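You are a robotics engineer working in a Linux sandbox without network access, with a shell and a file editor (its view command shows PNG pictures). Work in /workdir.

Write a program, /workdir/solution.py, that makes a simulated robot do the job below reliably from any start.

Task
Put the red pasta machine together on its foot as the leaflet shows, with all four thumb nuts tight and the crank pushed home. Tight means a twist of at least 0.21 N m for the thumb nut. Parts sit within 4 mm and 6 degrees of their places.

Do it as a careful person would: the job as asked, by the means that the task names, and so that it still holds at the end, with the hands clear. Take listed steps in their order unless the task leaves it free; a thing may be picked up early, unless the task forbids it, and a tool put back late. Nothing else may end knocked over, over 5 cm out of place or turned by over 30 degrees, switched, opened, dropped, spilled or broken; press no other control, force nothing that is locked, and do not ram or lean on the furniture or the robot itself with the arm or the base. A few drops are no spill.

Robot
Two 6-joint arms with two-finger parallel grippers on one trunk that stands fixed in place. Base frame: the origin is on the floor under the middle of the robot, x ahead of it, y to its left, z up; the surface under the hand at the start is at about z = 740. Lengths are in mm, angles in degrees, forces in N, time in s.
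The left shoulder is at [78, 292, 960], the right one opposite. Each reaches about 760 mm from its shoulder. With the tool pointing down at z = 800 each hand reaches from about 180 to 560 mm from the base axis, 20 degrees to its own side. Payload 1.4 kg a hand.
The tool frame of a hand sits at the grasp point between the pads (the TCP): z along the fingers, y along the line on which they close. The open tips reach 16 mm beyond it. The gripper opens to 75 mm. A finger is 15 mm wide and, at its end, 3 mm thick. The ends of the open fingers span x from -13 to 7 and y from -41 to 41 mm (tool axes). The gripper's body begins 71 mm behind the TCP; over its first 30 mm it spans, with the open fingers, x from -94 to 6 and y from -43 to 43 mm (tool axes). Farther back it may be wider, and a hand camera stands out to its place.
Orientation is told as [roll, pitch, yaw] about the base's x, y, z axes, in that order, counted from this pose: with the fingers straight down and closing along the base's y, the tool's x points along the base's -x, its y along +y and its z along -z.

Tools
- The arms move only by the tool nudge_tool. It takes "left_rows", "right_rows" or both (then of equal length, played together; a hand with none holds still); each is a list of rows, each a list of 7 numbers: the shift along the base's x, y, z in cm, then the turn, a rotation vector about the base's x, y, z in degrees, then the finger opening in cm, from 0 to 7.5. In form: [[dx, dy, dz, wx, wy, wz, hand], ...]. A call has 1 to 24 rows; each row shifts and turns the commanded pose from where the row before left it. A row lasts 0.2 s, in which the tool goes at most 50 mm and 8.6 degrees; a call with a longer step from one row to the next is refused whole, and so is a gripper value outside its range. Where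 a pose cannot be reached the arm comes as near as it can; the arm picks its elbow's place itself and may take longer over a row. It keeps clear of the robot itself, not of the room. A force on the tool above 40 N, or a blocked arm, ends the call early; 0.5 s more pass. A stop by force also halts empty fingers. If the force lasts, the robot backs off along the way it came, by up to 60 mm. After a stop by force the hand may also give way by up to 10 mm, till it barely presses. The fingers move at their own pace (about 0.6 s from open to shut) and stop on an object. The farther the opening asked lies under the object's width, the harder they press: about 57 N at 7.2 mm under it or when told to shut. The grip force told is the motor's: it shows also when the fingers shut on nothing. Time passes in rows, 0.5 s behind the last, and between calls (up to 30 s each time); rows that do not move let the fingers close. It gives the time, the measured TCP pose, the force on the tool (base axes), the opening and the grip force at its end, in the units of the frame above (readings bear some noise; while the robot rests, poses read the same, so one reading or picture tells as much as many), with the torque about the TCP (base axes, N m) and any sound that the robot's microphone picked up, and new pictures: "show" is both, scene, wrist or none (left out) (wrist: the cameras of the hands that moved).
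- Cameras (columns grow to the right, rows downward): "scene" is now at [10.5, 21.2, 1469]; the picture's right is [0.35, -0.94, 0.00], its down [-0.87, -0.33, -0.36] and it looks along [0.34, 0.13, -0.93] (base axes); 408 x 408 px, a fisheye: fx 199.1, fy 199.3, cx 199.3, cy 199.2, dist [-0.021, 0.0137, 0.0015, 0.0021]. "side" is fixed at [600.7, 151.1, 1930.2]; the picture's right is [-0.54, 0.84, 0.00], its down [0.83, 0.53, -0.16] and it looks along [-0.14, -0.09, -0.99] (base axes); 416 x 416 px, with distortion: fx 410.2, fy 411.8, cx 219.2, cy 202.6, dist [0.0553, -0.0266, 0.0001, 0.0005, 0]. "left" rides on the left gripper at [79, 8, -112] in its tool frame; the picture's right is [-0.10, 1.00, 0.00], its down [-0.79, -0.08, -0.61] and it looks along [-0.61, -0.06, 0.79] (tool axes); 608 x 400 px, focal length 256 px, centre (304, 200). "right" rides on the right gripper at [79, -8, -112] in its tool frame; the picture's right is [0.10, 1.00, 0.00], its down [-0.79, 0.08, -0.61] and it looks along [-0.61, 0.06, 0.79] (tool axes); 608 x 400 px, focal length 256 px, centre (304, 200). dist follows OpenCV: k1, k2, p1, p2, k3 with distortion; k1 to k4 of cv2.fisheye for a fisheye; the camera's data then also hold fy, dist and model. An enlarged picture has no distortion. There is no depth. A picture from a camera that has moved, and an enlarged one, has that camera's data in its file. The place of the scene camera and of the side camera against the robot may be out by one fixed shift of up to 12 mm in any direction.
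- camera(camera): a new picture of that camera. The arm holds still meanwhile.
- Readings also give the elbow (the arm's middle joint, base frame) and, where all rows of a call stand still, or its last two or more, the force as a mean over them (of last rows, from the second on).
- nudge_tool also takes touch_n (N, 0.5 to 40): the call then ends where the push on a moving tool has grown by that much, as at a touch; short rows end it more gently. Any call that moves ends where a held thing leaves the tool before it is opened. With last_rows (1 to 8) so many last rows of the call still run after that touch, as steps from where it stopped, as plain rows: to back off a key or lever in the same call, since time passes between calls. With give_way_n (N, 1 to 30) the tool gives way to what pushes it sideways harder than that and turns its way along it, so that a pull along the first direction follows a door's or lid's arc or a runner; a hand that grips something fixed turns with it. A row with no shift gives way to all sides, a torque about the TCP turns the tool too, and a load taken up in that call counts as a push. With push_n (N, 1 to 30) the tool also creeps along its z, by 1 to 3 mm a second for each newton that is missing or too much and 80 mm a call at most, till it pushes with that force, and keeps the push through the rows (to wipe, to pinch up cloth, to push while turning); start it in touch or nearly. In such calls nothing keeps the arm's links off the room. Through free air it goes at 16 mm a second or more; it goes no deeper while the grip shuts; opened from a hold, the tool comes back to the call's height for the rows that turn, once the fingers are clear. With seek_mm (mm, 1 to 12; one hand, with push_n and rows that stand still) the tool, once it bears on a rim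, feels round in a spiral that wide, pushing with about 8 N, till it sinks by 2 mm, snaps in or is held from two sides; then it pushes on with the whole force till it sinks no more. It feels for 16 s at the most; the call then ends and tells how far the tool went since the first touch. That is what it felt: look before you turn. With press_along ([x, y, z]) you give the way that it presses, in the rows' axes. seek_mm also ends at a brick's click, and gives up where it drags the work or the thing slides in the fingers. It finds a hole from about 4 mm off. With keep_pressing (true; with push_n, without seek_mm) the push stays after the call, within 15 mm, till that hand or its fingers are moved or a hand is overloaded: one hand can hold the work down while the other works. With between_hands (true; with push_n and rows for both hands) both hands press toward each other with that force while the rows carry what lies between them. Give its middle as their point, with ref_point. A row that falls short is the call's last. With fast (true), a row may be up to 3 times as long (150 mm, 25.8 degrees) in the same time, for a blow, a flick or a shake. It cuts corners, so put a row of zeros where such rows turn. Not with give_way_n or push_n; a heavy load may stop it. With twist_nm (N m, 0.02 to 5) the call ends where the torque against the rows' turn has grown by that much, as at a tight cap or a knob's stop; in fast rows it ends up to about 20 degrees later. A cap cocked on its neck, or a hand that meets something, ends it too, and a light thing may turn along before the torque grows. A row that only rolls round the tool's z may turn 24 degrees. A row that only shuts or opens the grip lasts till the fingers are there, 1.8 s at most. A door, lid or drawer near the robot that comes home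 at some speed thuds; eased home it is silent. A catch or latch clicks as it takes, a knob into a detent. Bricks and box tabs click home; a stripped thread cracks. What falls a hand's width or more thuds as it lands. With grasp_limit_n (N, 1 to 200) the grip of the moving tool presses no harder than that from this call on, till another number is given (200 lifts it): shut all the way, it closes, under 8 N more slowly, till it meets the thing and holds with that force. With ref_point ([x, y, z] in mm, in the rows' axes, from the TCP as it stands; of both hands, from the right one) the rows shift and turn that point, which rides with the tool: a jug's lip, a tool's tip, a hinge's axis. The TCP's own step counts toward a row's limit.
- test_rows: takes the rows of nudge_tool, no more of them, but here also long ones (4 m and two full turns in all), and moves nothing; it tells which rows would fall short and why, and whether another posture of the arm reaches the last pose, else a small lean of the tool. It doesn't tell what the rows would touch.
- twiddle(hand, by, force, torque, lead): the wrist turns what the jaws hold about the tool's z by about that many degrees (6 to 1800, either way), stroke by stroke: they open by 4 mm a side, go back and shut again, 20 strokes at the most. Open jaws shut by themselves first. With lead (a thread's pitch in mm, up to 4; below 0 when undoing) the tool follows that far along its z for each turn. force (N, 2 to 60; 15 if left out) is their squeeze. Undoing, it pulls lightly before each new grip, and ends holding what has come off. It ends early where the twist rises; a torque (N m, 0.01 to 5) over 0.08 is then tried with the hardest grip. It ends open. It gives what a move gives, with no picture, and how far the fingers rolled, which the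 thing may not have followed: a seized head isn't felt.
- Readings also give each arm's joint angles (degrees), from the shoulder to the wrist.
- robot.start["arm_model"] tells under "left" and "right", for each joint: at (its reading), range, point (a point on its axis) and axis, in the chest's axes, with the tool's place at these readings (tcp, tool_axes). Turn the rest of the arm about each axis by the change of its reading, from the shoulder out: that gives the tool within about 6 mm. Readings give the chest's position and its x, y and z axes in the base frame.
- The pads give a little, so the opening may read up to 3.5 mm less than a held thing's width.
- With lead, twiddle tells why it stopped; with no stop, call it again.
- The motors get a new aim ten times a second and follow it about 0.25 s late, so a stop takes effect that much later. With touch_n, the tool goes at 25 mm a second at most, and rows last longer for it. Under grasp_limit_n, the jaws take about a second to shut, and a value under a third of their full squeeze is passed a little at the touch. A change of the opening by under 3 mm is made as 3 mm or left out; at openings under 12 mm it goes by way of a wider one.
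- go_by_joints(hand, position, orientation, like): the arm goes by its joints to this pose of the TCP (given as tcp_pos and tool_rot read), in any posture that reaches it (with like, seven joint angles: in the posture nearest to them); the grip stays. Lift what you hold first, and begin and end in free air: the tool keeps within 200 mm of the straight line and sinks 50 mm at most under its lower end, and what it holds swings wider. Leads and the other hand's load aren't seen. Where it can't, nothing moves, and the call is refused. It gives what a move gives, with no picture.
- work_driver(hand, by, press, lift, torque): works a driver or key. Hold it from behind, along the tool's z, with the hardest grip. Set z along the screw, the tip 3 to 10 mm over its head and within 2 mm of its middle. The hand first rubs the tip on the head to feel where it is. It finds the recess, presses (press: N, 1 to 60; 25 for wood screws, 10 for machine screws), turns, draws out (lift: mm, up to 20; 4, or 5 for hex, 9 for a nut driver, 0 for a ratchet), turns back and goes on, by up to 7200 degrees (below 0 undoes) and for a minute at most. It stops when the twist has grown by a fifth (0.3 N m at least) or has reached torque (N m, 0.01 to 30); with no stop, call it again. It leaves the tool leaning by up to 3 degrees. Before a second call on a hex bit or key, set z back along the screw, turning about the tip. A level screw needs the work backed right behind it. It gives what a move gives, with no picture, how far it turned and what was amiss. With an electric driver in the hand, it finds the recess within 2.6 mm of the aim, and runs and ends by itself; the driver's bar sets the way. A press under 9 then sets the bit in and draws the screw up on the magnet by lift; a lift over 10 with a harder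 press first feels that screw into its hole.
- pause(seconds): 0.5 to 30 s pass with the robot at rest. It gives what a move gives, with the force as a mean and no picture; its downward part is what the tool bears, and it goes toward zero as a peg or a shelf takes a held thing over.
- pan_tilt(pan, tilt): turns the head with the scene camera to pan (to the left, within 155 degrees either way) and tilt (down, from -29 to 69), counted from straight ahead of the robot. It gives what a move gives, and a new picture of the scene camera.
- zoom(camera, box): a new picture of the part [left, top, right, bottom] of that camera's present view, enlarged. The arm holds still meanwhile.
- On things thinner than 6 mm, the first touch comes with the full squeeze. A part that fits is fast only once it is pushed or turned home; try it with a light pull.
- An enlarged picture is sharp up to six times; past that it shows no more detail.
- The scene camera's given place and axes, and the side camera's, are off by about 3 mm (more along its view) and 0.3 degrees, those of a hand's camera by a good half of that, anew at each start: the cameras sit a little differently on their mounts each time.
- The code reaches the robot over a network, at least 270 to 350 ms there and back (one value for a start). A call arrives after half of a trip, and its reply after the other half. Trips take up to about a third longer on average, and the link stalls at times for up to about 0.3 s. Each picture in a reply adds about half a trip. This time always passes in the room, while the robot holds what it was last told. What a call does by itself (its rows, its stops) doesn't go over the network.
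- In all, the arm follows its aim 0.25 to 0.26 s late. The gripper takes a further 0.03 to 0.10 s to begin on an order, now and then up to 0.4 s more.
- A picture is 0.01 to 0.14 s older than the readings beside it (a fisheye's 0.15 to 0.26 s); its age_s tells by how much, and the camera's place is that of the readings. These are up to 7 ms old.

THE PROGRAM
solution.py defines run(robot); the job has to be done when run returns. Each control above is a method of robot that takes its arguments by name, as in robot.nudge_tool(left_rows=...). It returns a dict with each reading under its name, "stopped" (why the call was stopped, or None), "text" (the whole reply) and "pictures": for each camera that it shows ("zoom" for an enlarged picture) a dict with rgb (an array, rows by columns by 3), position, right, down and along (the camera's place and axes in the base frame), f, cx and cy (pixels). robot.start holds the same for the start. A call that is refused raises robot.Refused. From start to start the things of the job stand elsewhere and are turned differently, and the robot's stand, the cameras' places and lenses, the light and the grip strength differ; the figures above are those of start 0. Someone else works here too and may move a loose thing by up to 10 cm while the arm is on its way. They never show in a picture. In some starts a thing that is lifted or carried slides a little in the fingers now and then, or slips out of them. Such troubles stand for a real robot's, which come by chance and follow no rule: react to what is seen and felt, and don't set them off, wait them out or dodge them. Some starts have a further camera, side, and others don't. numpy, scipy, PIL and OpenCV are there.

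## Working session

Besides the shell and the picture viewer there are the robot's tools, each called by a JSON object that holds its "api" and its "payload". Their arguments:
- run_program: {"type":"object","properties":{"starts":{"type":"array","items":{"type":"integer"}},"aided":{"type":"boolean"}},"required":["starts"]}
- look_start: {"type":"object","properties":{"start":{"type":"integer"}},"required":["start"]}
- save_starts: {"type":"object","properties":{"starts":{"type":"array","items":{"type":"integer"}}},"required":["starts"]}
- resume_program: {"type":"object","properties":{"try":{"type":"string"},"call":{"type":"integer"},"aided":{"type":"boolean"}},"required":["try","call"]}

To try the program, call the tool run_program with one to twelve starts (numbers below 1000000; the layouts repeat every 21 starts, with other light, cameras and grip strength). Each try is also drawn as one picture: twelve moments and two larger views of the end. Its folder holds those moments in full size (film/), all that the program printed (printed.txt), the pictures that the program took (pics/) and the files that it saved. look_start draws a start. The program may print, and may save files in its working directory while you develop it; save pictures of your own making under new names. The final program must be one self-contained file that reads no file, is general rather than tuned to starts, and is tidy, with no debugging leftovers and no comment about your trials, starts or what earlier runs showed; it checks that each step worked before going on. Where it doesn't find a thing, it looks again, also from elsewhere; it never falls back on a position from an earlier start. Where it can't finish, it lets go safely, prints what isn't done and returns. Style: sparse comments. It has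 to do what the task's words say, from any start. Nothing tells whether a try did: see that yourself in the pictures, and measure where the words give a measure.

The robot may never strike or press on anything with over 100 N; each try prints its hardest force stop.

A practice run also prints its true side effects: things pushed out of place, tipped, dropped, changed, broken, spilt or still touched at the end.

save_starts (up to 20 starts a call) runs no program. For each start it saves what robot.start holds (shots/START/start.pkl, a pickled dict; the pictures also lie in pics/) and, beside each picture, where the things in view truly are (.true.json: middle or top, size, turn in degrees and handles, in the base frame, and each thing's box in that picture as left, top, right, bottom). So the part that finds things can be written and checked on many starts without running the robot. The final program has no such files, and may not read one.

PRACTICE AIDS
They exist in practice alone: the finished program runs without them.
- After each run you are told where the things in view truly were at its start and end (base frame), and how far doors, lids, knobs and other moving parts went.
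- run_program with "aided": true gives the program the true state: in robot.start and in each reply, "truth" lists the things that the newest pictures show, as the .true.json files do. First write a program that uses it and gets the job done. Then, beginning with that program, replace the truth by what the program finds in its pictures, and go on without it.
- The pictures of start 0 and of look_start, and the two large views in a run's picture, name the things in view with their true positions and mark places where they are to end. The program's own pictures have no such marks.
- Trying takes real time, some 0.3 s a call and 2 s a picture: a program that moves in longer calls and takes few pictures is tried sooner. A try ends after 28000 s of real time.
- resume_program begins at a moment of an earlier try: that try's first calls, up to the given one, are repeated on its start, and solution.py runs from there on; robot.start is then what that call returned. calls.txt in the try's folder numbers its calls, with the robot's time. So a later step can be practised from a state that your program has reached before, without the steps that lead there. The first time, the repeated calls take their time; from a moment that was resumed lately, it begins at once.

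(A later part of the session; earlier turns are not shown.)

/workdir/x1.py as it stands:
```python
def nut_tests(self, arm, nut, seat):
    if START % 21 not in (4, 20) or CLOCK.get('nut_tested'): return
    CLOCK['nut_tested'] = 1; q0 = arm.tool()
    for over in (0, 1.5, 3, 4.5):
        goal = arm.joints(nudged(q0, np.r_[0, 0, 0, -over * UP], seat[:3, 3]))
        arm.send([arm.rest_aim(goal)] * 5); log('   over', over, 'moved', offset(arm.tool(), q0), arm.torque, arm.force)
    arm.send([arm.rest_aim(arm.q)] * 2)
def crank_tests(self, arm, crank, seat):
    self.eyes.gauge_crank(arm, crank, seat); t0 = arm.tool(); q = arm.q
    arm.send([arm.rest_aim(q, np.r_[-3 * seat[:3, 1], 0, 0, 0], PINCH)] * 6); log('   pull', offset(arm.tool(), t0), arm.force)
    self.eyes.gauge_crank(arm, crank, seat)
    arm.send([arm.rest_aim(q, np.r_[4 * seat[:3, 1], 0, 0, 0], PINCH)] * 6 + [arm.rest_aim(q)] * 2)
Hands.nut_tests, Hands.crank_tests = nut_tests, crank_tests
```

View /workdir/v/a.png

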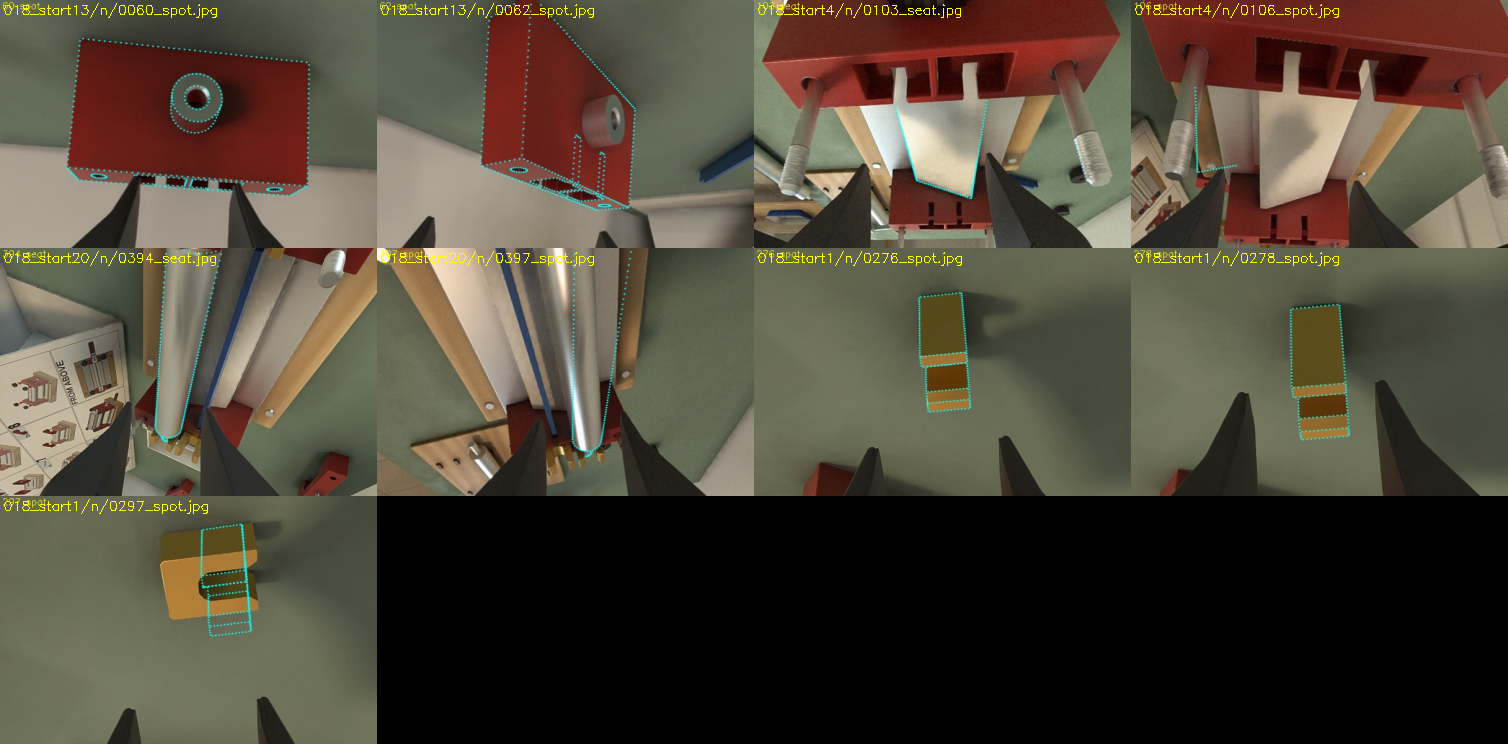

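```bash
cd /workdir && wc -l src/*.py dev.py x1.py
```

```text
   100 src/a_math.py
    92 src/b_shapes.py
   116 src/c_parts.py
   317 src/d_arm.py
   206 src/e_view.py
   241 src/f_bench.py
   449 src/g_plan.py
   199 src/h_eyes.py
   375 src/i_hands.py
   100 src/j_job.py
    93 dev.py
    13 x1.py
  2301 total
```

```bash
cd /workdir && cat src/a_math.py src/b_shapes.py src/c_parts.py
```

```text
"""Puts the red pasta machine together as the leaflet shows (mm, degrees, N)."""
import itertools

import cv2
import numpy as np
from scipy.sparse.csgraph import dijkstra
from scipy.spatial import ConvexHull
from scipy.spatial.transform import Rotation

cv2.setNumThreads(1)
norm = np.linalg.norm
EYE = np.eye(3)
UP = np.array([0.0, 0.0, 1.0])
TABLE_Z = 740.0


# ---------------------------------------------------------------- poses

def rot(vector):
    return cv2.Rodrigues(np.radians(np.asarray(vector, float)))[0]


def rotvec(matrix):
    return np.degrees(Rotation.from_matrix(matrix[:3, :3]).as_rotvec())


def rx(a):
    return rot((a, 0, 0))


def ry(a):
    return rot((0, a, 0))


def rz(a):
    return rot((0, 0, a))


def pose(turn=EYE, place=(0, 0, 0)):
    m = np.eye(4)
    m[:3, :3], m[:3, 3] = turn, place
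    return m


def inv(m):
    return pose(m[:3, :3].T, -m[:3, :3].T @ m[:3, 3])


def apply(m, points):
    return np.asarray(points, float) @ m[:3, :3].T + m[:3, 3]


def shifted(m, by):
    return pose(m[:3, :3], m[:3, 3] + by)


def nudged(m, twist, about=None):
    """m shifted by twist[:3] and turned by twist[3:] about a point (its own origin if none is given)."""
    about = m[:3, 3] if about is None else about
    turn = rot(twist[3:])
    return pose(turn @ m[:3, :3], about + turn @ (m[:3, 3] - about) + twist[:3])


def offset(a, b):
    """The twist that takes pose b to pose a."""
    return np.r_[a[:3, 3] - b[:3, 3], rotvec(a[:3, :3] @ b[:3, :3].T)]


def twist_at(motion, point):
    return np.r_[apply(motion, point) - point, rotvec(motion)]


def skew(v):
    return np.array([[0, -v[2], v[1]], [v[2], 0, -v[0]], [-v[1], v[0], 0]])


def lever(arm):
    """Maps a twist about a point to the same motion told at the end of arm."""
    m = np.eye(6)
    m[:3, 3:] = -np.radians(skew(arm))
    return m


def spread(turn, *sigmas):
    """Covariance of a twist from sigmas along the columns of turn."""
    m = np.kron(np.eye(2), turn[:3, :3])
    return m @ np.diag(np.square(sigmas)) @ m.T


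def unit(v):
    return v / (norm(v, axis=-1, keepdims=True) + 1e-12)


def yaw_of(m):
    return np.degrees(np.arctan2(m[1, 0] - m[0, 1], m[0, 0] + m[1, 1]))


def angle(a, b):
    return np.degrees(np.arccos(np.clip(np.dot(unit(a), unit(b)), -1, 1)))


# ---------------------------------------------------------------- shapes

GREEN, RED, BRASS, BLUE, BLACK, WOOD, PALE, ANY = range(8)


class Piece:
    """A convex solid of one material."""

    def __init__(self, points, material):
        hull = ConvexHull(np.asarray(points, float))
        _, first, face = np.unique(hull.equations.round(4) + 0.0, axis=0, return_index=True, return_inverse=True)
        self.normals, self.levels = hull.equations[first, :3], -hull.equations[first, 3]
        self.corners, self.material = hull.points[hull.vertices], material
        self.low, self.high = self.corners.min(0), self.corners.max(0)
        self.edges = [(*hull.points[np.delete(hull.simplices[i], k)], self.normals[face[i]], self.normals[face[j]])
                      for i, near in enumerate(hull.neighbors) for k, j in enumerate(near)
                      if i < j and face[i] != face[j]]

    def distance(self, points):
        outside = norm(np.maximum(self.low - points, points - self.high).clip(0), axis=-1)
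        return np.maximum((points @ self.normals.T - self.levels).max(-1), np.where(outside > 0, outside, -np.inf))


def box(x, y, z, material):
    return Piece(list(itertools.product(x, y, z)), material)


def prism(outline, span, axis, material):
    return Piece([np.insert(np.array(p, float), axis, s) for p in outline for s in span], material)


def ring(centre, radius, axis, sides=20):
    a = (np.arange(sides) + 0.5) * 2 * np.pi / sides
    return np.insert(radius * np.c_[np.cos(a), np.sin(a)], axis, 0, 1) + centre


def lathe(centre, profile, axis, material, sides=20):
    return Piece(np.vstack([ring(centre + EYE[axis] * at, r, axis, sides) for at, r in profile]), material)


def loop(points, normal, closed=True):
    """A line drawn on a face: the rim of a hole, a pocket or a slot."""
    points = np.asarray(points, float)
    ends = zip(points, np.roll(points, -1, 0)) if closed else zip(points, points[1:])
    return [(a, b, np.array(normal, float), np.array(normal, float)) for a, b in ends]


class Shape:
    """Convex pieces with points sampled along their outer edges."""

    def __init__(self, pieces, lines=(), step=2.5):
        self.pieces = pieces
        corners = np.vstack([p.corners for p in pieces])
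        self.low, self.high = corners.min(0), corners.max(0)
        self.middle, self.radius = (self.low + self.high) / 2, norm(self.high - self.low) / 2
        self.corners, self.materials = corners, np.unique([p.material for p in pieces])
        rows = []
        for drawn, edges in [(0, p.edges) for p in pieces] + [(1, lines)]:
            for a, b, n1, n2 in edges:
                n = int(np.ceil(norm(b - a) / step))
                rows += [np.r_[a + (b - a) * (i + 0.5) / n, unit(b - a), n1, n2, drawn, norm(b - a) / n]
                         for i in range(n)]
        rows = np.array(rows)
        at, tangent, n1, drawn = rows[:, :3], rows[:, 3:6], rows[:, 6:9], rows[:, 12] > 0
        around = np.radians(np.arange(16) * 22.5 + 11.25)[:, None, None]
        probes = at + 0.15 * (n1 * np.cos(around) + np.cross(tangent, n1) * np.sin(around))
        filled = (self.distance(probes) < 0).sum(0)
        self.crease = drawn | (filled > 8) | (np.sum(n1 * rows[:, 9:12], 1) < 0.85)
        keep = drawn | (filled < 15) & ((filled != 8) | ~self.crease)
        rows, self.crease = rows[keep], self.crease[keep]
        self.at, self.tangent, self.n1, self.n2 = (rows[:, i:i + 3] for i in (0, 3, 6, 9))
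        self.length = rows[:, 13]

    def distance(self, points):
        return np.min([p.distance(points) for p in self.pieces], 0)

    def cast(self, origin, rays):
        """How far each ray runs till it meets the shape, and the material there."""
        depth, material = np.full(len(rays), np.inf), np.full(len(rays), ANY)
        rays = np.where(np.abs(rays) < 1e-9, 1e-9, rays)
        for p in self.pieces:
            a, b = (p.low - origin) / rays, (p.high - origin) / rays
            near = np.flatnonzero(np.minimum(a, b).max(1).clip(0) <= np.maximum(a, b).min(1))
            if len(near):
                slope = rays[near] @ p.normals.T
                t = (p.levels - p.normals @ origin) / np.where(np.abs(slope) < 1e-12, 1e-12, slope)
                enter, leave = np.where(slope < 0, t, 0).max(1), np.where(slope >= 0, t, np.inf).min(1)
                hit = (enter < leave) & (enter < depth[near])
                depth[near[hit]], material[near[hit]] = enter[hit], p.material
        return depth, material



# ---------------------------------------------------------------- the machine

STUD_X, STUD_Y, STUD_TOP = 43.0, 87.0, 105.0
FRAME_TOP, YOKE_TOP, ROLLER_X, FOOT_HEIGHT = 62.0, 94.0, 13.5, 48.0
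BOTH = (-1, 1)


def foot_shape():
    pieces = [box((-60, 60), (-102, 102), (-8, 0), PALE), box((-85, 85), (-105, 105), (-FOOT_HEIGHT, -8), WOOD)]
    for a in BOTH:
        pieces.append(box((a * 27, a * 30.7), (-55.4, 55.4), (0, 4), PALE))
        for b in BOTH:
            stud = [(0, 2.85), (STUD_TOP - 1.2, 2.85), (STUD_TOP, 1.7)]
            pieces += [lathe((a * STUD_X, b * STUD_Y, 0), stud, 2, PALE),
                       lathe((a * 73.3, b * 80, 0), [(-8, 3.9), (-5.4, 3.9)], 2, PALE)]
    return Shape(pieces)


def frame_shape(boss_radius, boss_material):
    lines = loop(ring((0, 23, 30), 5.4, 1), (0, 1, 0)) if boss_material == PALE else []
    for s in BOTH:
        a, b, c, d = s * 1.4, s * 25.6, s * 10.75, s * 16.25
        rim = [(c, -11), (c, -7.6), (a, -7.6), (a, 7.6), (b, 7.6), (b, -7.6), (d, -7.6), (d, -11)]
        lines += loop([(*p, FRAME_TOP) for p in rim], UP, False) + loop(ring((s * STUD_X, 0, FRAME_TOP), 3.6, 2), UP)
        lines += loop([(c, -11, FRAME_TOP), (c, -11, 40), (d, -11, 40), (d, -11, FRAME_TOP)], (0, -1, 0), False)
    return Shape([box((-55, 55), (-11, 11), (0, FRAME_TOP), RED),
                  lathe((0, 0, 30), [(11, boss_radius), (23, boss_radius)], 1, boss_material)], lines)


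def yoke_shape():
    pieces = [box((-55, 55), (-11, 11), (21, 31.8), RED), lathe((0, 0, 0), [(31.8, 3), (38, 3), (41, 1.6)], 2, PALE)]
    pieces += [box((s * 26.7, s * 55), (-11, 11), (0, 21), RED) for s in BOTH]
    return Shape(pieces, [e for s in BOTH for e in loop(ring((s * STUD_X, 0, 31.8), 3.6, 2), UP)])


def bearing_shape():
    pieces = [box((-11.5, 11.5), (-7, 7), (0, 11.2), BRASS)]
    for s in BOTH:
        prong = [(5.55, 11.2), (11.5, 11.2), (11.5, 30), (7.55, 30), (5.55, 26.8)]
        for outline in (prong, [(5.55, 11.2), (5.55, 14.5), (2.2, 11.2)]):
            pieces.append(prism([(s * x, z) for x, z in outline], (-7, 7), 1, BRASS))
    return Shape(pieces, step=1.2)


def hopper_shape():
    pieces, lines = [], []
    for s in BOTH:
        pieces += [prism([(s * 15.9, 0), (s * 13.25, 0), (s * 25.65, 34.4), (s * 28.3, 34.4)], (-67.8, 67.8), 1, PALE),
                   prism([(15.9, 0), (-15.9, 0), (-28.3, 34.4), (28.3, 34.4)], (s * 67.8, s * 71), 1, PALE),
                   box((-9.9, 9.9), (s * 71, s * 96.8), (0, 3.6), PALE)]
        lines += loop(ring((0, s * STUD_Y, 3.6), 3.85, 2), UP)
    return Shape(pieces, lines)


def crank_shape():
    return Shape([lathe((0, 0, 0), [(0, 4), (20.4, 4), (21.4, 3)], 1, PALE),
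                  lathe((0, 0, 0), [(-14, 9), (-13, 10), (-1, 10), (0, 9)], 1, PALE),
                  box((-5.6, 5.6), (-9.9, -5.2), (-63, -8), PALE),
                  lathe((0, 0, -58.4), [(-9.9, 6.6), (-12.9, 9.6), (-59.6, 9.6), (-64.6, 5.6)], 1, WOOD)], step=1.5)


def rack_shape():
    cleats = [box((x + a * gap, x + a * (gap + 4)), (b * 44, b * 56), (8, 12.5), WOOD)
              for x, gap in ((71.3, 2.6), (34, 2.6), (-13.6, 12), (-66.4, 12)) for a in BOTH for b in BOTH]
    return Shape([box((-90, 90), (-100, 100), (0, 8), WOOD)] + cleats, step=4)


SHAPES = {
    'leaflet': Shape([prism([(0, 0), (152, 264), (156, 264), (156, 0)], (-211.5, 211.5), 1, PALE)], step=6),
    'rack': rack_shape(),
    'foot': foot_shape(),
    'dial frame': frame_shape(16, BLACK),
    'crank frame': frame_shape(11, PALE),
    'chute': Shape([prism([(-26, 0), (26, 0), (26, 35.5), (-26, 10)], (-74.5, 74.5), 1, PALE)]),
    'scraper': Shape([box((-2, 2), (-83, 83), (0, 11.2), BLUE), box((-2, 2), (-73, 73), (11.2, 15), BLUE)], step=1.5),
    'bearing': bearing_shape(),
    'roller': Shape([lathe((0, 0, 0), [(-h, r), (h, r)], 1, PALE, 32) for h, r in ((74, 12.5), (93, 4.9))]),
    'yoke': yoke_shape(),
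    'nut': Shape([lathe((0, 0, 0), [(4.7, 14), (17, 14)], 2, BLACK, 12), lathe((0, 0, 0), [(0, 8), (4.7, 8)], 2, BRASS)],
                 loop(ring((0, 0, 17), 3.3, 2), UP), step=1.2),
    'hopper': hopper_shape(),
    'crank': crank_shape(),
}


# ---------------------------------------------------------------- the gripper

# Along a finger: z, the x of its sloping edge, and how far its inner and outer face lie from the pad's plane.
FINGER = np.array([(16, -6, 0, 2.8), (-5, -25, 0.7, 7.3), (-38, -65, 1.9, 18.5), (-64, -94, 2.8, 28)])
FINGER_EDGE = 6.0
FINGERS = {s: Shape([Piece([(x, s * y, z) for z, far, *faces in pair for x in (FINGER_EDGE, far) for y in faces], BLACK)
                     for pair in zip(FINGER, FINGER[1:])], step=1.5) for s in BOTH}
TRUNK = Shape([box((-110, 112), (-460, 460), (820, 900), BLACK), box((-50, 50), (-50, 50), (900, 1550), BLACK)], step=200)
RAIL = Shape([box((-94, 7), (-46, 46), (-90, -62), BLACK)], step=20)


class Thing:
    def __init__(self, kind, place):
        self.become(kind, place)
        self.fitted, self.like_dial, self.moves, self.failures = False, 0.0, 0, []

    def become(self, kind, place):
        self.kind, self.place, self.shape = kind, place, SHAPES[kind]

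    def body(self):
        return self.shape, self.place

    def shunned(self, arm, grips):
        """An extra cost for grips like those that have failed."""
        return sum(4.0 * (hand is arm) * (norm(grips[:, :3, 3] - grip[:3, 3], axis=1) < 10)
                   * (grips[:, :3, 2] @ grip[:3, 2] > 0.96) for hand, grip in self.failures)

    def middle(self):
        return apply(self.place, self.shape.middle)
```

```bash
cd /workdir && cat src/d_arm.py
```

```text
# ---------------------------------------------------------------- kinematics

SIDES = {'left': 1, 'right': -1}
DOWN = np.diag([-1.0, 1.0, -1.0])
TOOL = pose(DOWN, (-44, 0, -166.3))
JOINT_LOW = np.array([-148.0, -88, 22, -87, 3, -118])
JOINT_HIGH = np.array([173.0, 118, 174, 87, 177, 118])
STIFFNESS = np.radians([80.0, 80, 80, 10, 10, 10])
LINK_WEIGHTS = [(1, (0, 0, 132), 13.7), (2, (122, 0, 55), 9.8), (3, (0, 0, -40), 4.4), (4, (0, 0, 0), 3.9),
                (6, (-30, 0, -110), 6.9)]


def hinge(axis, degrees, at):
    a = np.radians(degrees)
    i, j = (axis + 1) % 3, (axis + 2) % 3
    m = np.tile(pose(EYE, at), np.shape(a) + (1, 1))
    m[..., i, i] = m[..., j, j] = np.cos(a)
    m[..., j, i], m[..., i, j] = np.sin(a), -np.sin(a)
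    return m


def chain(side, q):
    """The frames of the six links and of the tool, for one posture or an array of them."""
    q = np.moveaxis(np.asarray(q, float), -1, 0)
    steps = [hinge(2, -side * q[0], (60, 300 * side, 960)), hinge(1, q[1], (20, 0, 0)), hinge(1, q[2] - 90, (0, 0, 264)),
             hinge(1, q[3] - 90, (245, 0, 60)), hinge(0, side * (q[4] - 90), (0, 0, -74)),
             hinge(2, side * q[5], (0, 0, 0)), TOOL]
    return list(itertools.accumulate(steps, np.matmul))


def solve(side, tool):
    """Joint angles for one tool pose or an array of them; nan out of reach."""
    flange = tool @ inv(TOOL)
    x, y, z = np.moveaxis(flange[..., :3, 3] - (60, 300 * side, 960), -1, 0)
    heading = np.degrees(np.arctan2(y, x))
    m = hinge(2, -heading, (0, 0, 0)) @ flange
    pitch = np.arctan2(m[..., 0, 2], m[..., 2, 2])
    roll, yaw = np.arcsin(np.clip(-m[..., 1, 2], -1, 1)), np.arctan2(m[..., 1, 0], m[..., 1, 1])
    out, up = np.hypot(x, y) - 20 + 74 * np.sin(pitch), z + 74 * np.cos(pitch)
    upper, fore = 264, np.hypot(245, 60)
    with np.errstate(invalid='ignore'):
        bend = np.arccos((out ** 2 + up ** 2 - upper ** 2 - fore ** 2) / (2 * upper * fore))
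    shoulder = np.arctan2(out, up) - np.arctan2(fore * np.sin(bend), upper + fore * np.cos(bend))
    elbow = bend + np.arctan2(60, 245)
    return np.stack([-side * heading, *np.degrees([shoulder, elbow, pitch + np.pi - shoulder - elbow]),
                     90 + side * np.degrees(roll), side * np.degrees(yaw)], -1)


def jacobian(side, q, point):
    """The twist of a point that rides with the tool, per degree of each joint."""
    links = chain(side, q)
    axes = np.array([m[:3, k] * s for m, k, s in zip(links, (2, 1, 1, 1, 0, 2), (-side, 1, 1, 1, side, side))])
    return np.c_[np.radians(np.cross(axes, point - np.array([m[:3, 3] for m in links[:6]]))), axes].T


def torques(side, q, point, wrench):
    return np.degrees(jacobian(side, q, point)[:3].T @ wrench[:3]) / 1000 + jacobian(side, q, point)[3:].T @ wrench[3:]


def slack(q):
    """How many degrees the nearest joint has left; negative out of reach."""
    return np.nan_to_num(np.minimum(q - JOINT_LOW, JOINT_HIGH - q).min(-1), nan=-99)


def picture_place(picture):
    u, _, v = np.linalg.svd(np.array([picture['right'], picture['down'], picture['along']], float).T)
    return pose(u @ v, picture['position'])


# ---------------------------------------------------------------- an arm

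class Trouble(Exception):
    """A step did not work out."""


class Slipped(Trouble):
    """A part has left the hand."""


class Arm:
    """Moves one arm against its friction and keeps track of how far its readings are from the truth."""

    # The error holds: joint offsets, shift of the base, twist of the camera, passing joint errors (play and flex).
    ERROR_SIGMAS = np.r_[1.5, 2.5, 2.5, 2.5, 1.5, 1.5, 8, 8, 5, 2, 2, 2, 0.25, 0.25, 0.25, [0.15] * 6]
    LEAST_STEP = np.array([0.06, 0.15, 0.35, 0.1, 0.06, 0.08])
    STEP_NOISE = np.array([0.08, 0.2, 0.45, 0.14, 0.08, 0.1])

    def __init__(self, robot, name):
        self.robot, self.name, self.side = robot, name, SIDES[name]
        self.error, self.error_cov = np.zeros(21), np.diag(self.ERROR_SIGMAS ** 2)
        self.command = self.read_tool(robot.start)
        self.lens = View(robot.start['pictures'][name], picture_place(robot.start['pictures'][name]))
        self.mount = inv(self.command) @ self.lens.place
        self.q = solve(self.side, self.command)
        self.width = self.opening = min(75.0, robot.start[name + '_gripper_width'])
        self.bias, self.extra_band = np.array([0, -0.2, -0.15, -0.1, 0, 0]), np.zeros(6)
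        self.pulse_leads = {way: np.zeros(6) for way in BOTH}
        self.held = self.in_hand = None
        self.weight, self.force, self.parked, self.heard = 0.0, np.zeros(3), False, ''

    def read_tool(self, reply):
        turn = Rotation.from_euler('xyz', reply[self.name + '_tool_rot'], degrees=True).as_matrix()
        return pose(turn @ DOWN, reply[self.name + '_tcp_pos'])

    def links(self, q=None, error=None):
        q, error = self.q if q is None else q, self.error if error is None else error
        shift = pose(EYE, error[6:9])
        return [shift @ m for m in chain(self.side, q + error[:6] + error[15:])]

    def tool(self, q=None):
        return self.links(q)[6]

    def camera(self, q=None, error=None):
        error = self.error if error is None else error
        return self.links(q, error)[6] @ nudged(self.mount, error[9:15])

    def joints(self, tool):
        return solve(self.side, pose(EYE, -self.error[6:9]) @ tool) - self.error[:6] - self.error[15:]

    def jacobian(self, point, q=None):
        q = self.q if q is None else q
        return jacobian(self.side, q + self.error[:6], point - self.error[6:9])

    def note_joints(self, q):
        moved = np.abs(q - self.q)
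        fade = np.r_[np.ones(15), np.exp(-moved.max() / 25) * np.ones(6)]
        noise = np.r_[np.zeros(15), 0.15 ** 2 * (1 - fade[15:] ** 2) + 0.1 ** 2 * np.minimum(moved / 0.5, 1) + 0.02 ** 2]
        self.error = self.error * fade
        self.error_cov = self.error_cov * np.outer(fade, fade) + np.diag(noise)
        self.q = q
        self.carry()

    def note_picture(self, picture):
        q = solve(self.side, picture_place(picture) @ inv(self.mount))
        if np.isfinite(q).all():
            self.note_joints(q)

    def carry(self):
        if self.held:
            self.held.place = self.tool() @ self.in_hand

    def sensitivity(self, place_of, point):
        """How each part of the error moves a point that rides with place_of(error)."""
        now = place_of(self.error)
        return lever(point - now[:3, 3]) @ np.array([offset(place_of(self.error + 0.01 * e), now) / 0.01 for e in np.eye(21)]).T

    def doubt(self, point):
        """The covariance of the camera's place, told at a point."""
        slope = self.sensitivity(lambda error: self.camera(error=error), point)
        return slope @ self.error_cov @ slope.T

    def learn(self, place_of, seen, point, information, floor=(0.3, 0.1)):
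        """Takes in that place_of(error) was measured as seen; information holds for a twist about point."""
        information = np.linalg.solve(np.eye(6) + information * np.repeat(floor, 3) ** 2, information)
        prior = self.error
        for _ in range(3):
            slope, motion = self.sensitivity(place_of, point), seen @ inv(place_of(self.error))
            gain = self.error_cov @ slope.T @ np.linalg.solve(information @ slope @ self.error_cov @ slope.T + np.eye(6), information)
            self.error = prior + gain @ (twist_at(motion, point) + slope @ (self.error - prior))
        self.error_cov = self.error_cov - gain @ slope @ self.error_cov
        self.error_cov = (self.error_cov + self.error_cov.T) / 2
        self.carry()

    def band(self, q):
        """How far a joint's aim has to lead before it moves."""
        links = chain(self.side, q)
        load = sum(w * norm((apply(links[k], at) - links[1][:3, 3])[:2]) for k, at, w in LINK_WEIGHTS) / 1000
        return np.array([0.45, 0.17 * (load + 0.3 * self.weight), 1.0, 1.3, 1.02, 0.97]) + self.extra_band

    def rest_aim(self, q, wrench=None, point=(0, 0, 0)):
        """The aim that holds the arm and its load at q, exerting a wrench (N, N m) at a point of the tool."""
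        tool = chain(self.side, q)[6]
        lead = 0 if wrench is None else torques(self.side, q, apply(tool, point), wrench)
        if self.held:
            middle = apply(tool @ self.in_hand, self.held.shape.middle)
            lead = lead + torques(self.side, q, middle, np.r_[self.weight * UP, 0, 0, 0])
        return q + self.bias + lead / STIFFNESS

    def send(self, aims, openings=None, **options):
        """Plays joint aims, one a row, cut into rows that the robot takes."""
        rows, ends, last, pace = [], [], self.command, 3 if options.get('fast') else 1
        for i, aim in enumerate(aims):
            self.opening = float(np.clip(self.opening if openings is None else openings[i], 0, 75))
            step = offset(chain(self.side, np.clip(aim, JOINT_LOW, JOINT_HIGH))[6], last)
            count = int(max(norm(step[:3]) / 49, norm(step[3:]) / 8.4) / pace) + 1
            for _ in range(count):
                last = nudged(last, step / count)
                rows.append([*map(float, step / count / (10, 10, 10, 1, 1, 1)), self.opening / 10])
                ends.append(last)
        self.parked, self.heard = False, ''
        for i in range(0, len(rows), 24):
            reply = self.robot.nudge_tool(**{self.name + '_rows': rows[i:i + 24]}, **options)
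            self.take(reply, ends[i:i + 24][-1])
            self.heard += reply['text']
            if reply['stopped'] and 'twist_nm' in options:
                return True
            if reply['stopped']:
                raise (Slipped if 'left the tool' in reply['stopped'] else Trouble)(reply['stopped'])
            if 'out of reach' in reply['text']:
                self.reset_command()
                raise Trouble('out of reach')

    def take(self, reply, command):
        tool = self.read_tool(reply)
        self.command = tool if reply['stopped'] else command
        self.width, self.force = reply[self.name + '_gripper_width'], np.array(reply[self.name + '_contact_force'])
        self.torque = np.array(reply[self.name + '_wrist_torque'])  # DEBUG
        q = solve(self.side, tool)
        self.note_joints(q if np.isfinite(q).all() else np.delete(reply[self.name + '_joint angles'], 2))

    def reset_command(self):
        """Rows are relative, so after one has fallen short the command is set anew by an absolute move."""
        q = np.clip(self.q, JOINT_LOW + 1, JOINT_HIGH - 1)
        self.command = chain(self.side, q)[6]
        angles = Rotation.from_matrix(self.command[:3, :3] @ DOWN).as_euler('xyz', degrees=True)
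        try:
            self.take(self.robot.go_by_joints(hand=self.name, position=self.command[:3, 3].tolist(), orientation=angles.tolist(),
                                              like=np.insert(q, 2, 0).tolist()), self.command)
        except self.robot.Refused:
            pass

    def leads(self, path, least):
        """For each waypoint, the way that each joint is being driven: -1, 0 or 1."""
        reached, way, ways = self.q.copy(), np.zeros(6), []
        for i, q in enumerate(path):
            ahead = path[min(i + 2, len(path) - 1)] - reached
            turning = (np.abs(ahead) > least) & (np.sign(ahead) == np.sign(q - reached))
            way = np.where(turning, np.sign(ahead), way)
            reached = np.where((q - reached) * way > 0, q, reached)
            ways.append(way)
        return np.array(ways)

    def follow(self, path, opening=None, free=True):
        """Runs through joint waypoints, one a row. In free air it learns from where the joints come to rest."""
        start, ways = self.q, self.leads(path, self.LEAST_STEP)
        aims = [self.rest_aim(q) + way * self.band(q) for q, way in zip(path, ways)]
        aims += aims[-1:] * 2 + [self.rest_aim(path[-1])]
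        self.send(aims, None if opening is None else [opening] * len(aims))
        if free:
            short = np.clip(path[-1] - self.q, -1.2, 1.2)
            driven = (ways[-1] != 0) & ((np.abs(self.q - start) > 0.25) | (short * ways[-1] > 0.3))
            self.bias = np.clip(self.bias + 0.25 * short * driven, -1.2, 1.2)
            self.extra_band = np.clip(self.extra_band + 0.1 * short * ways[-1] * driven, -0.5, 1.2)

    def stride(self, path, opening, lead=0.0, **options):
        """Sets the fingers, then runs briskly through joint waypoints."""
        aims = [self.rest_aim(q) + way * self.band(q) for q, way in zip(path, self.leads(path, self.LEAST_STEP))]
        aims = [self.rest_aim(self.q)] * 2 + aims[:-1] + [aims[-1] + lead] * 2 + [self.rest_aim(path[-1])]
        self.send(aims, [opening] * len(aims), fast=True, **options)

    def pressing(self, path, wrenches, point):
        """The aims for joint waypoints in contact. Small moves are left to the shoulder and to the wrenches."""
        shoulder = np.arange(6) == 1
        ways = self.leads(path, np.where(shoulder, 0.15, 0.8))
        ways *= shoulder | (np.abs(np.diff([self.q, *path], axis=0)) > 0.03)
        return [self.rest_aim(q, w, point) + way * self.band(q) for q, w, way in zip(path, wrenches, ways)]

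    def press(self, path, wrenches, point):
        aims = self.pressing(path, wrenches, point)
        self.send(aims + aims[-1:] + [self.rest_aim(path[-1])])

    def pulse(self, step, free=True):
        """Steps some joints a little, while their friction holds the others."""
        start, way = self.q, np.sign(step)
        rest = self.rest_aim(start + step)
        self.send([rest + way * self.band(start) + sum((way == w) * self.pulse_leads[w] for w in BOTH)] * 3 + [rest])
        short = np.clip(start + step - self.q, -1, 1) + 0.15 * way * (np.abs(self.q - start) < 0.05)
        log('     pulse', step, 'got', self.q - start)  # DEBUG
        for w in BOTH if free else ():
            self.pulse_leads[w] = np.clip(self.pulse_leads[w] + 0.75 * short * (way == w), -1.5, 1.5)

    def correction(self, goal, point, weights, later=()):
        """The joint steps that best take the tool to a goal at a point, and the weighted miss without them.

        The joints named in later make their step afterwards, till the tool is there."""
        miss, slope = weights @ twist_at(goal @ inv(self.tool()), point), weights @ self.jacobian(point)
        noise, options = norm(slope, axis=0) * self.STEP_NOISE, []
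        noise[list(later)] = 0
        for used in itertools.product(*[(True,) if j in later else (False, True) for j in range(6)]):
            used = np.array(used)
            part = slope * used
            step = np.linalg.solve(part.T @ part + np.diag(0.05 * noise ** 2 + 1e-6), part.T @ miss)
            options.append((np.hypot(norm(miss - part @ step), norm(noise[used] * np.hypot(1, step[used] / 2))), step * used))
        return min(options, key=lambda o: o[0])[1], options[0][0]

    def trim(self, goal, point, weights, pulses=3):
        for _ in range(pulses):
            step, miss = self.correction(goal, point, weights)
            if miss < 1 or not step.any():
                break
            self.pulse(step)

    def sweep(self, a, b, stride=40.0):
        """Joint waypoints from a to b, at most a stride apart at the tool."""
        tools = chain(self.side, np.linspace(a, b, 9))[6]
        steps = np.array([offset(m, n) for m, n in zip(tools[1:], tools)])
        count = int(8 * max(norm(steps[:, :3], axis=1).max(), 5.5 * norm(steps[:, 3:], axis=1).max()) / stride) + 1
        return list(np.linspace(a, b, count + 1)[1:])

    def line(self, goal, stride=15.0, start=None):
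        """Joint waypoints along the straight line to a tool pose."""
        start = self.tool() if start is None else start
        step = offset(goal, start)
        count = int(max(norm(step[:3]), 4 * norm(step[3:])) / stride) + 1
        path = self.joints(np.array([nudged(start, step * (i + 1) / count) for i in range(count)]))
        if slack(path).min() < -1:
            raise Trouble('out of reach')
        return list(path)

    def grip(self, opening, force=200):
        self.send([self.rest_aim(self.q)] * 2, [opening] * 2, grasp_limit_n=force)

    def gripper(self, tool=None, width=None):
        tool, width = self.tool() if tool is None else tool, self.width if width is None else width
        return [(FINGERS[s], tool @ pose(EYE, (0, s * width / 2, 0))) for s in BOTH] + [(RAIL, tool)]
```

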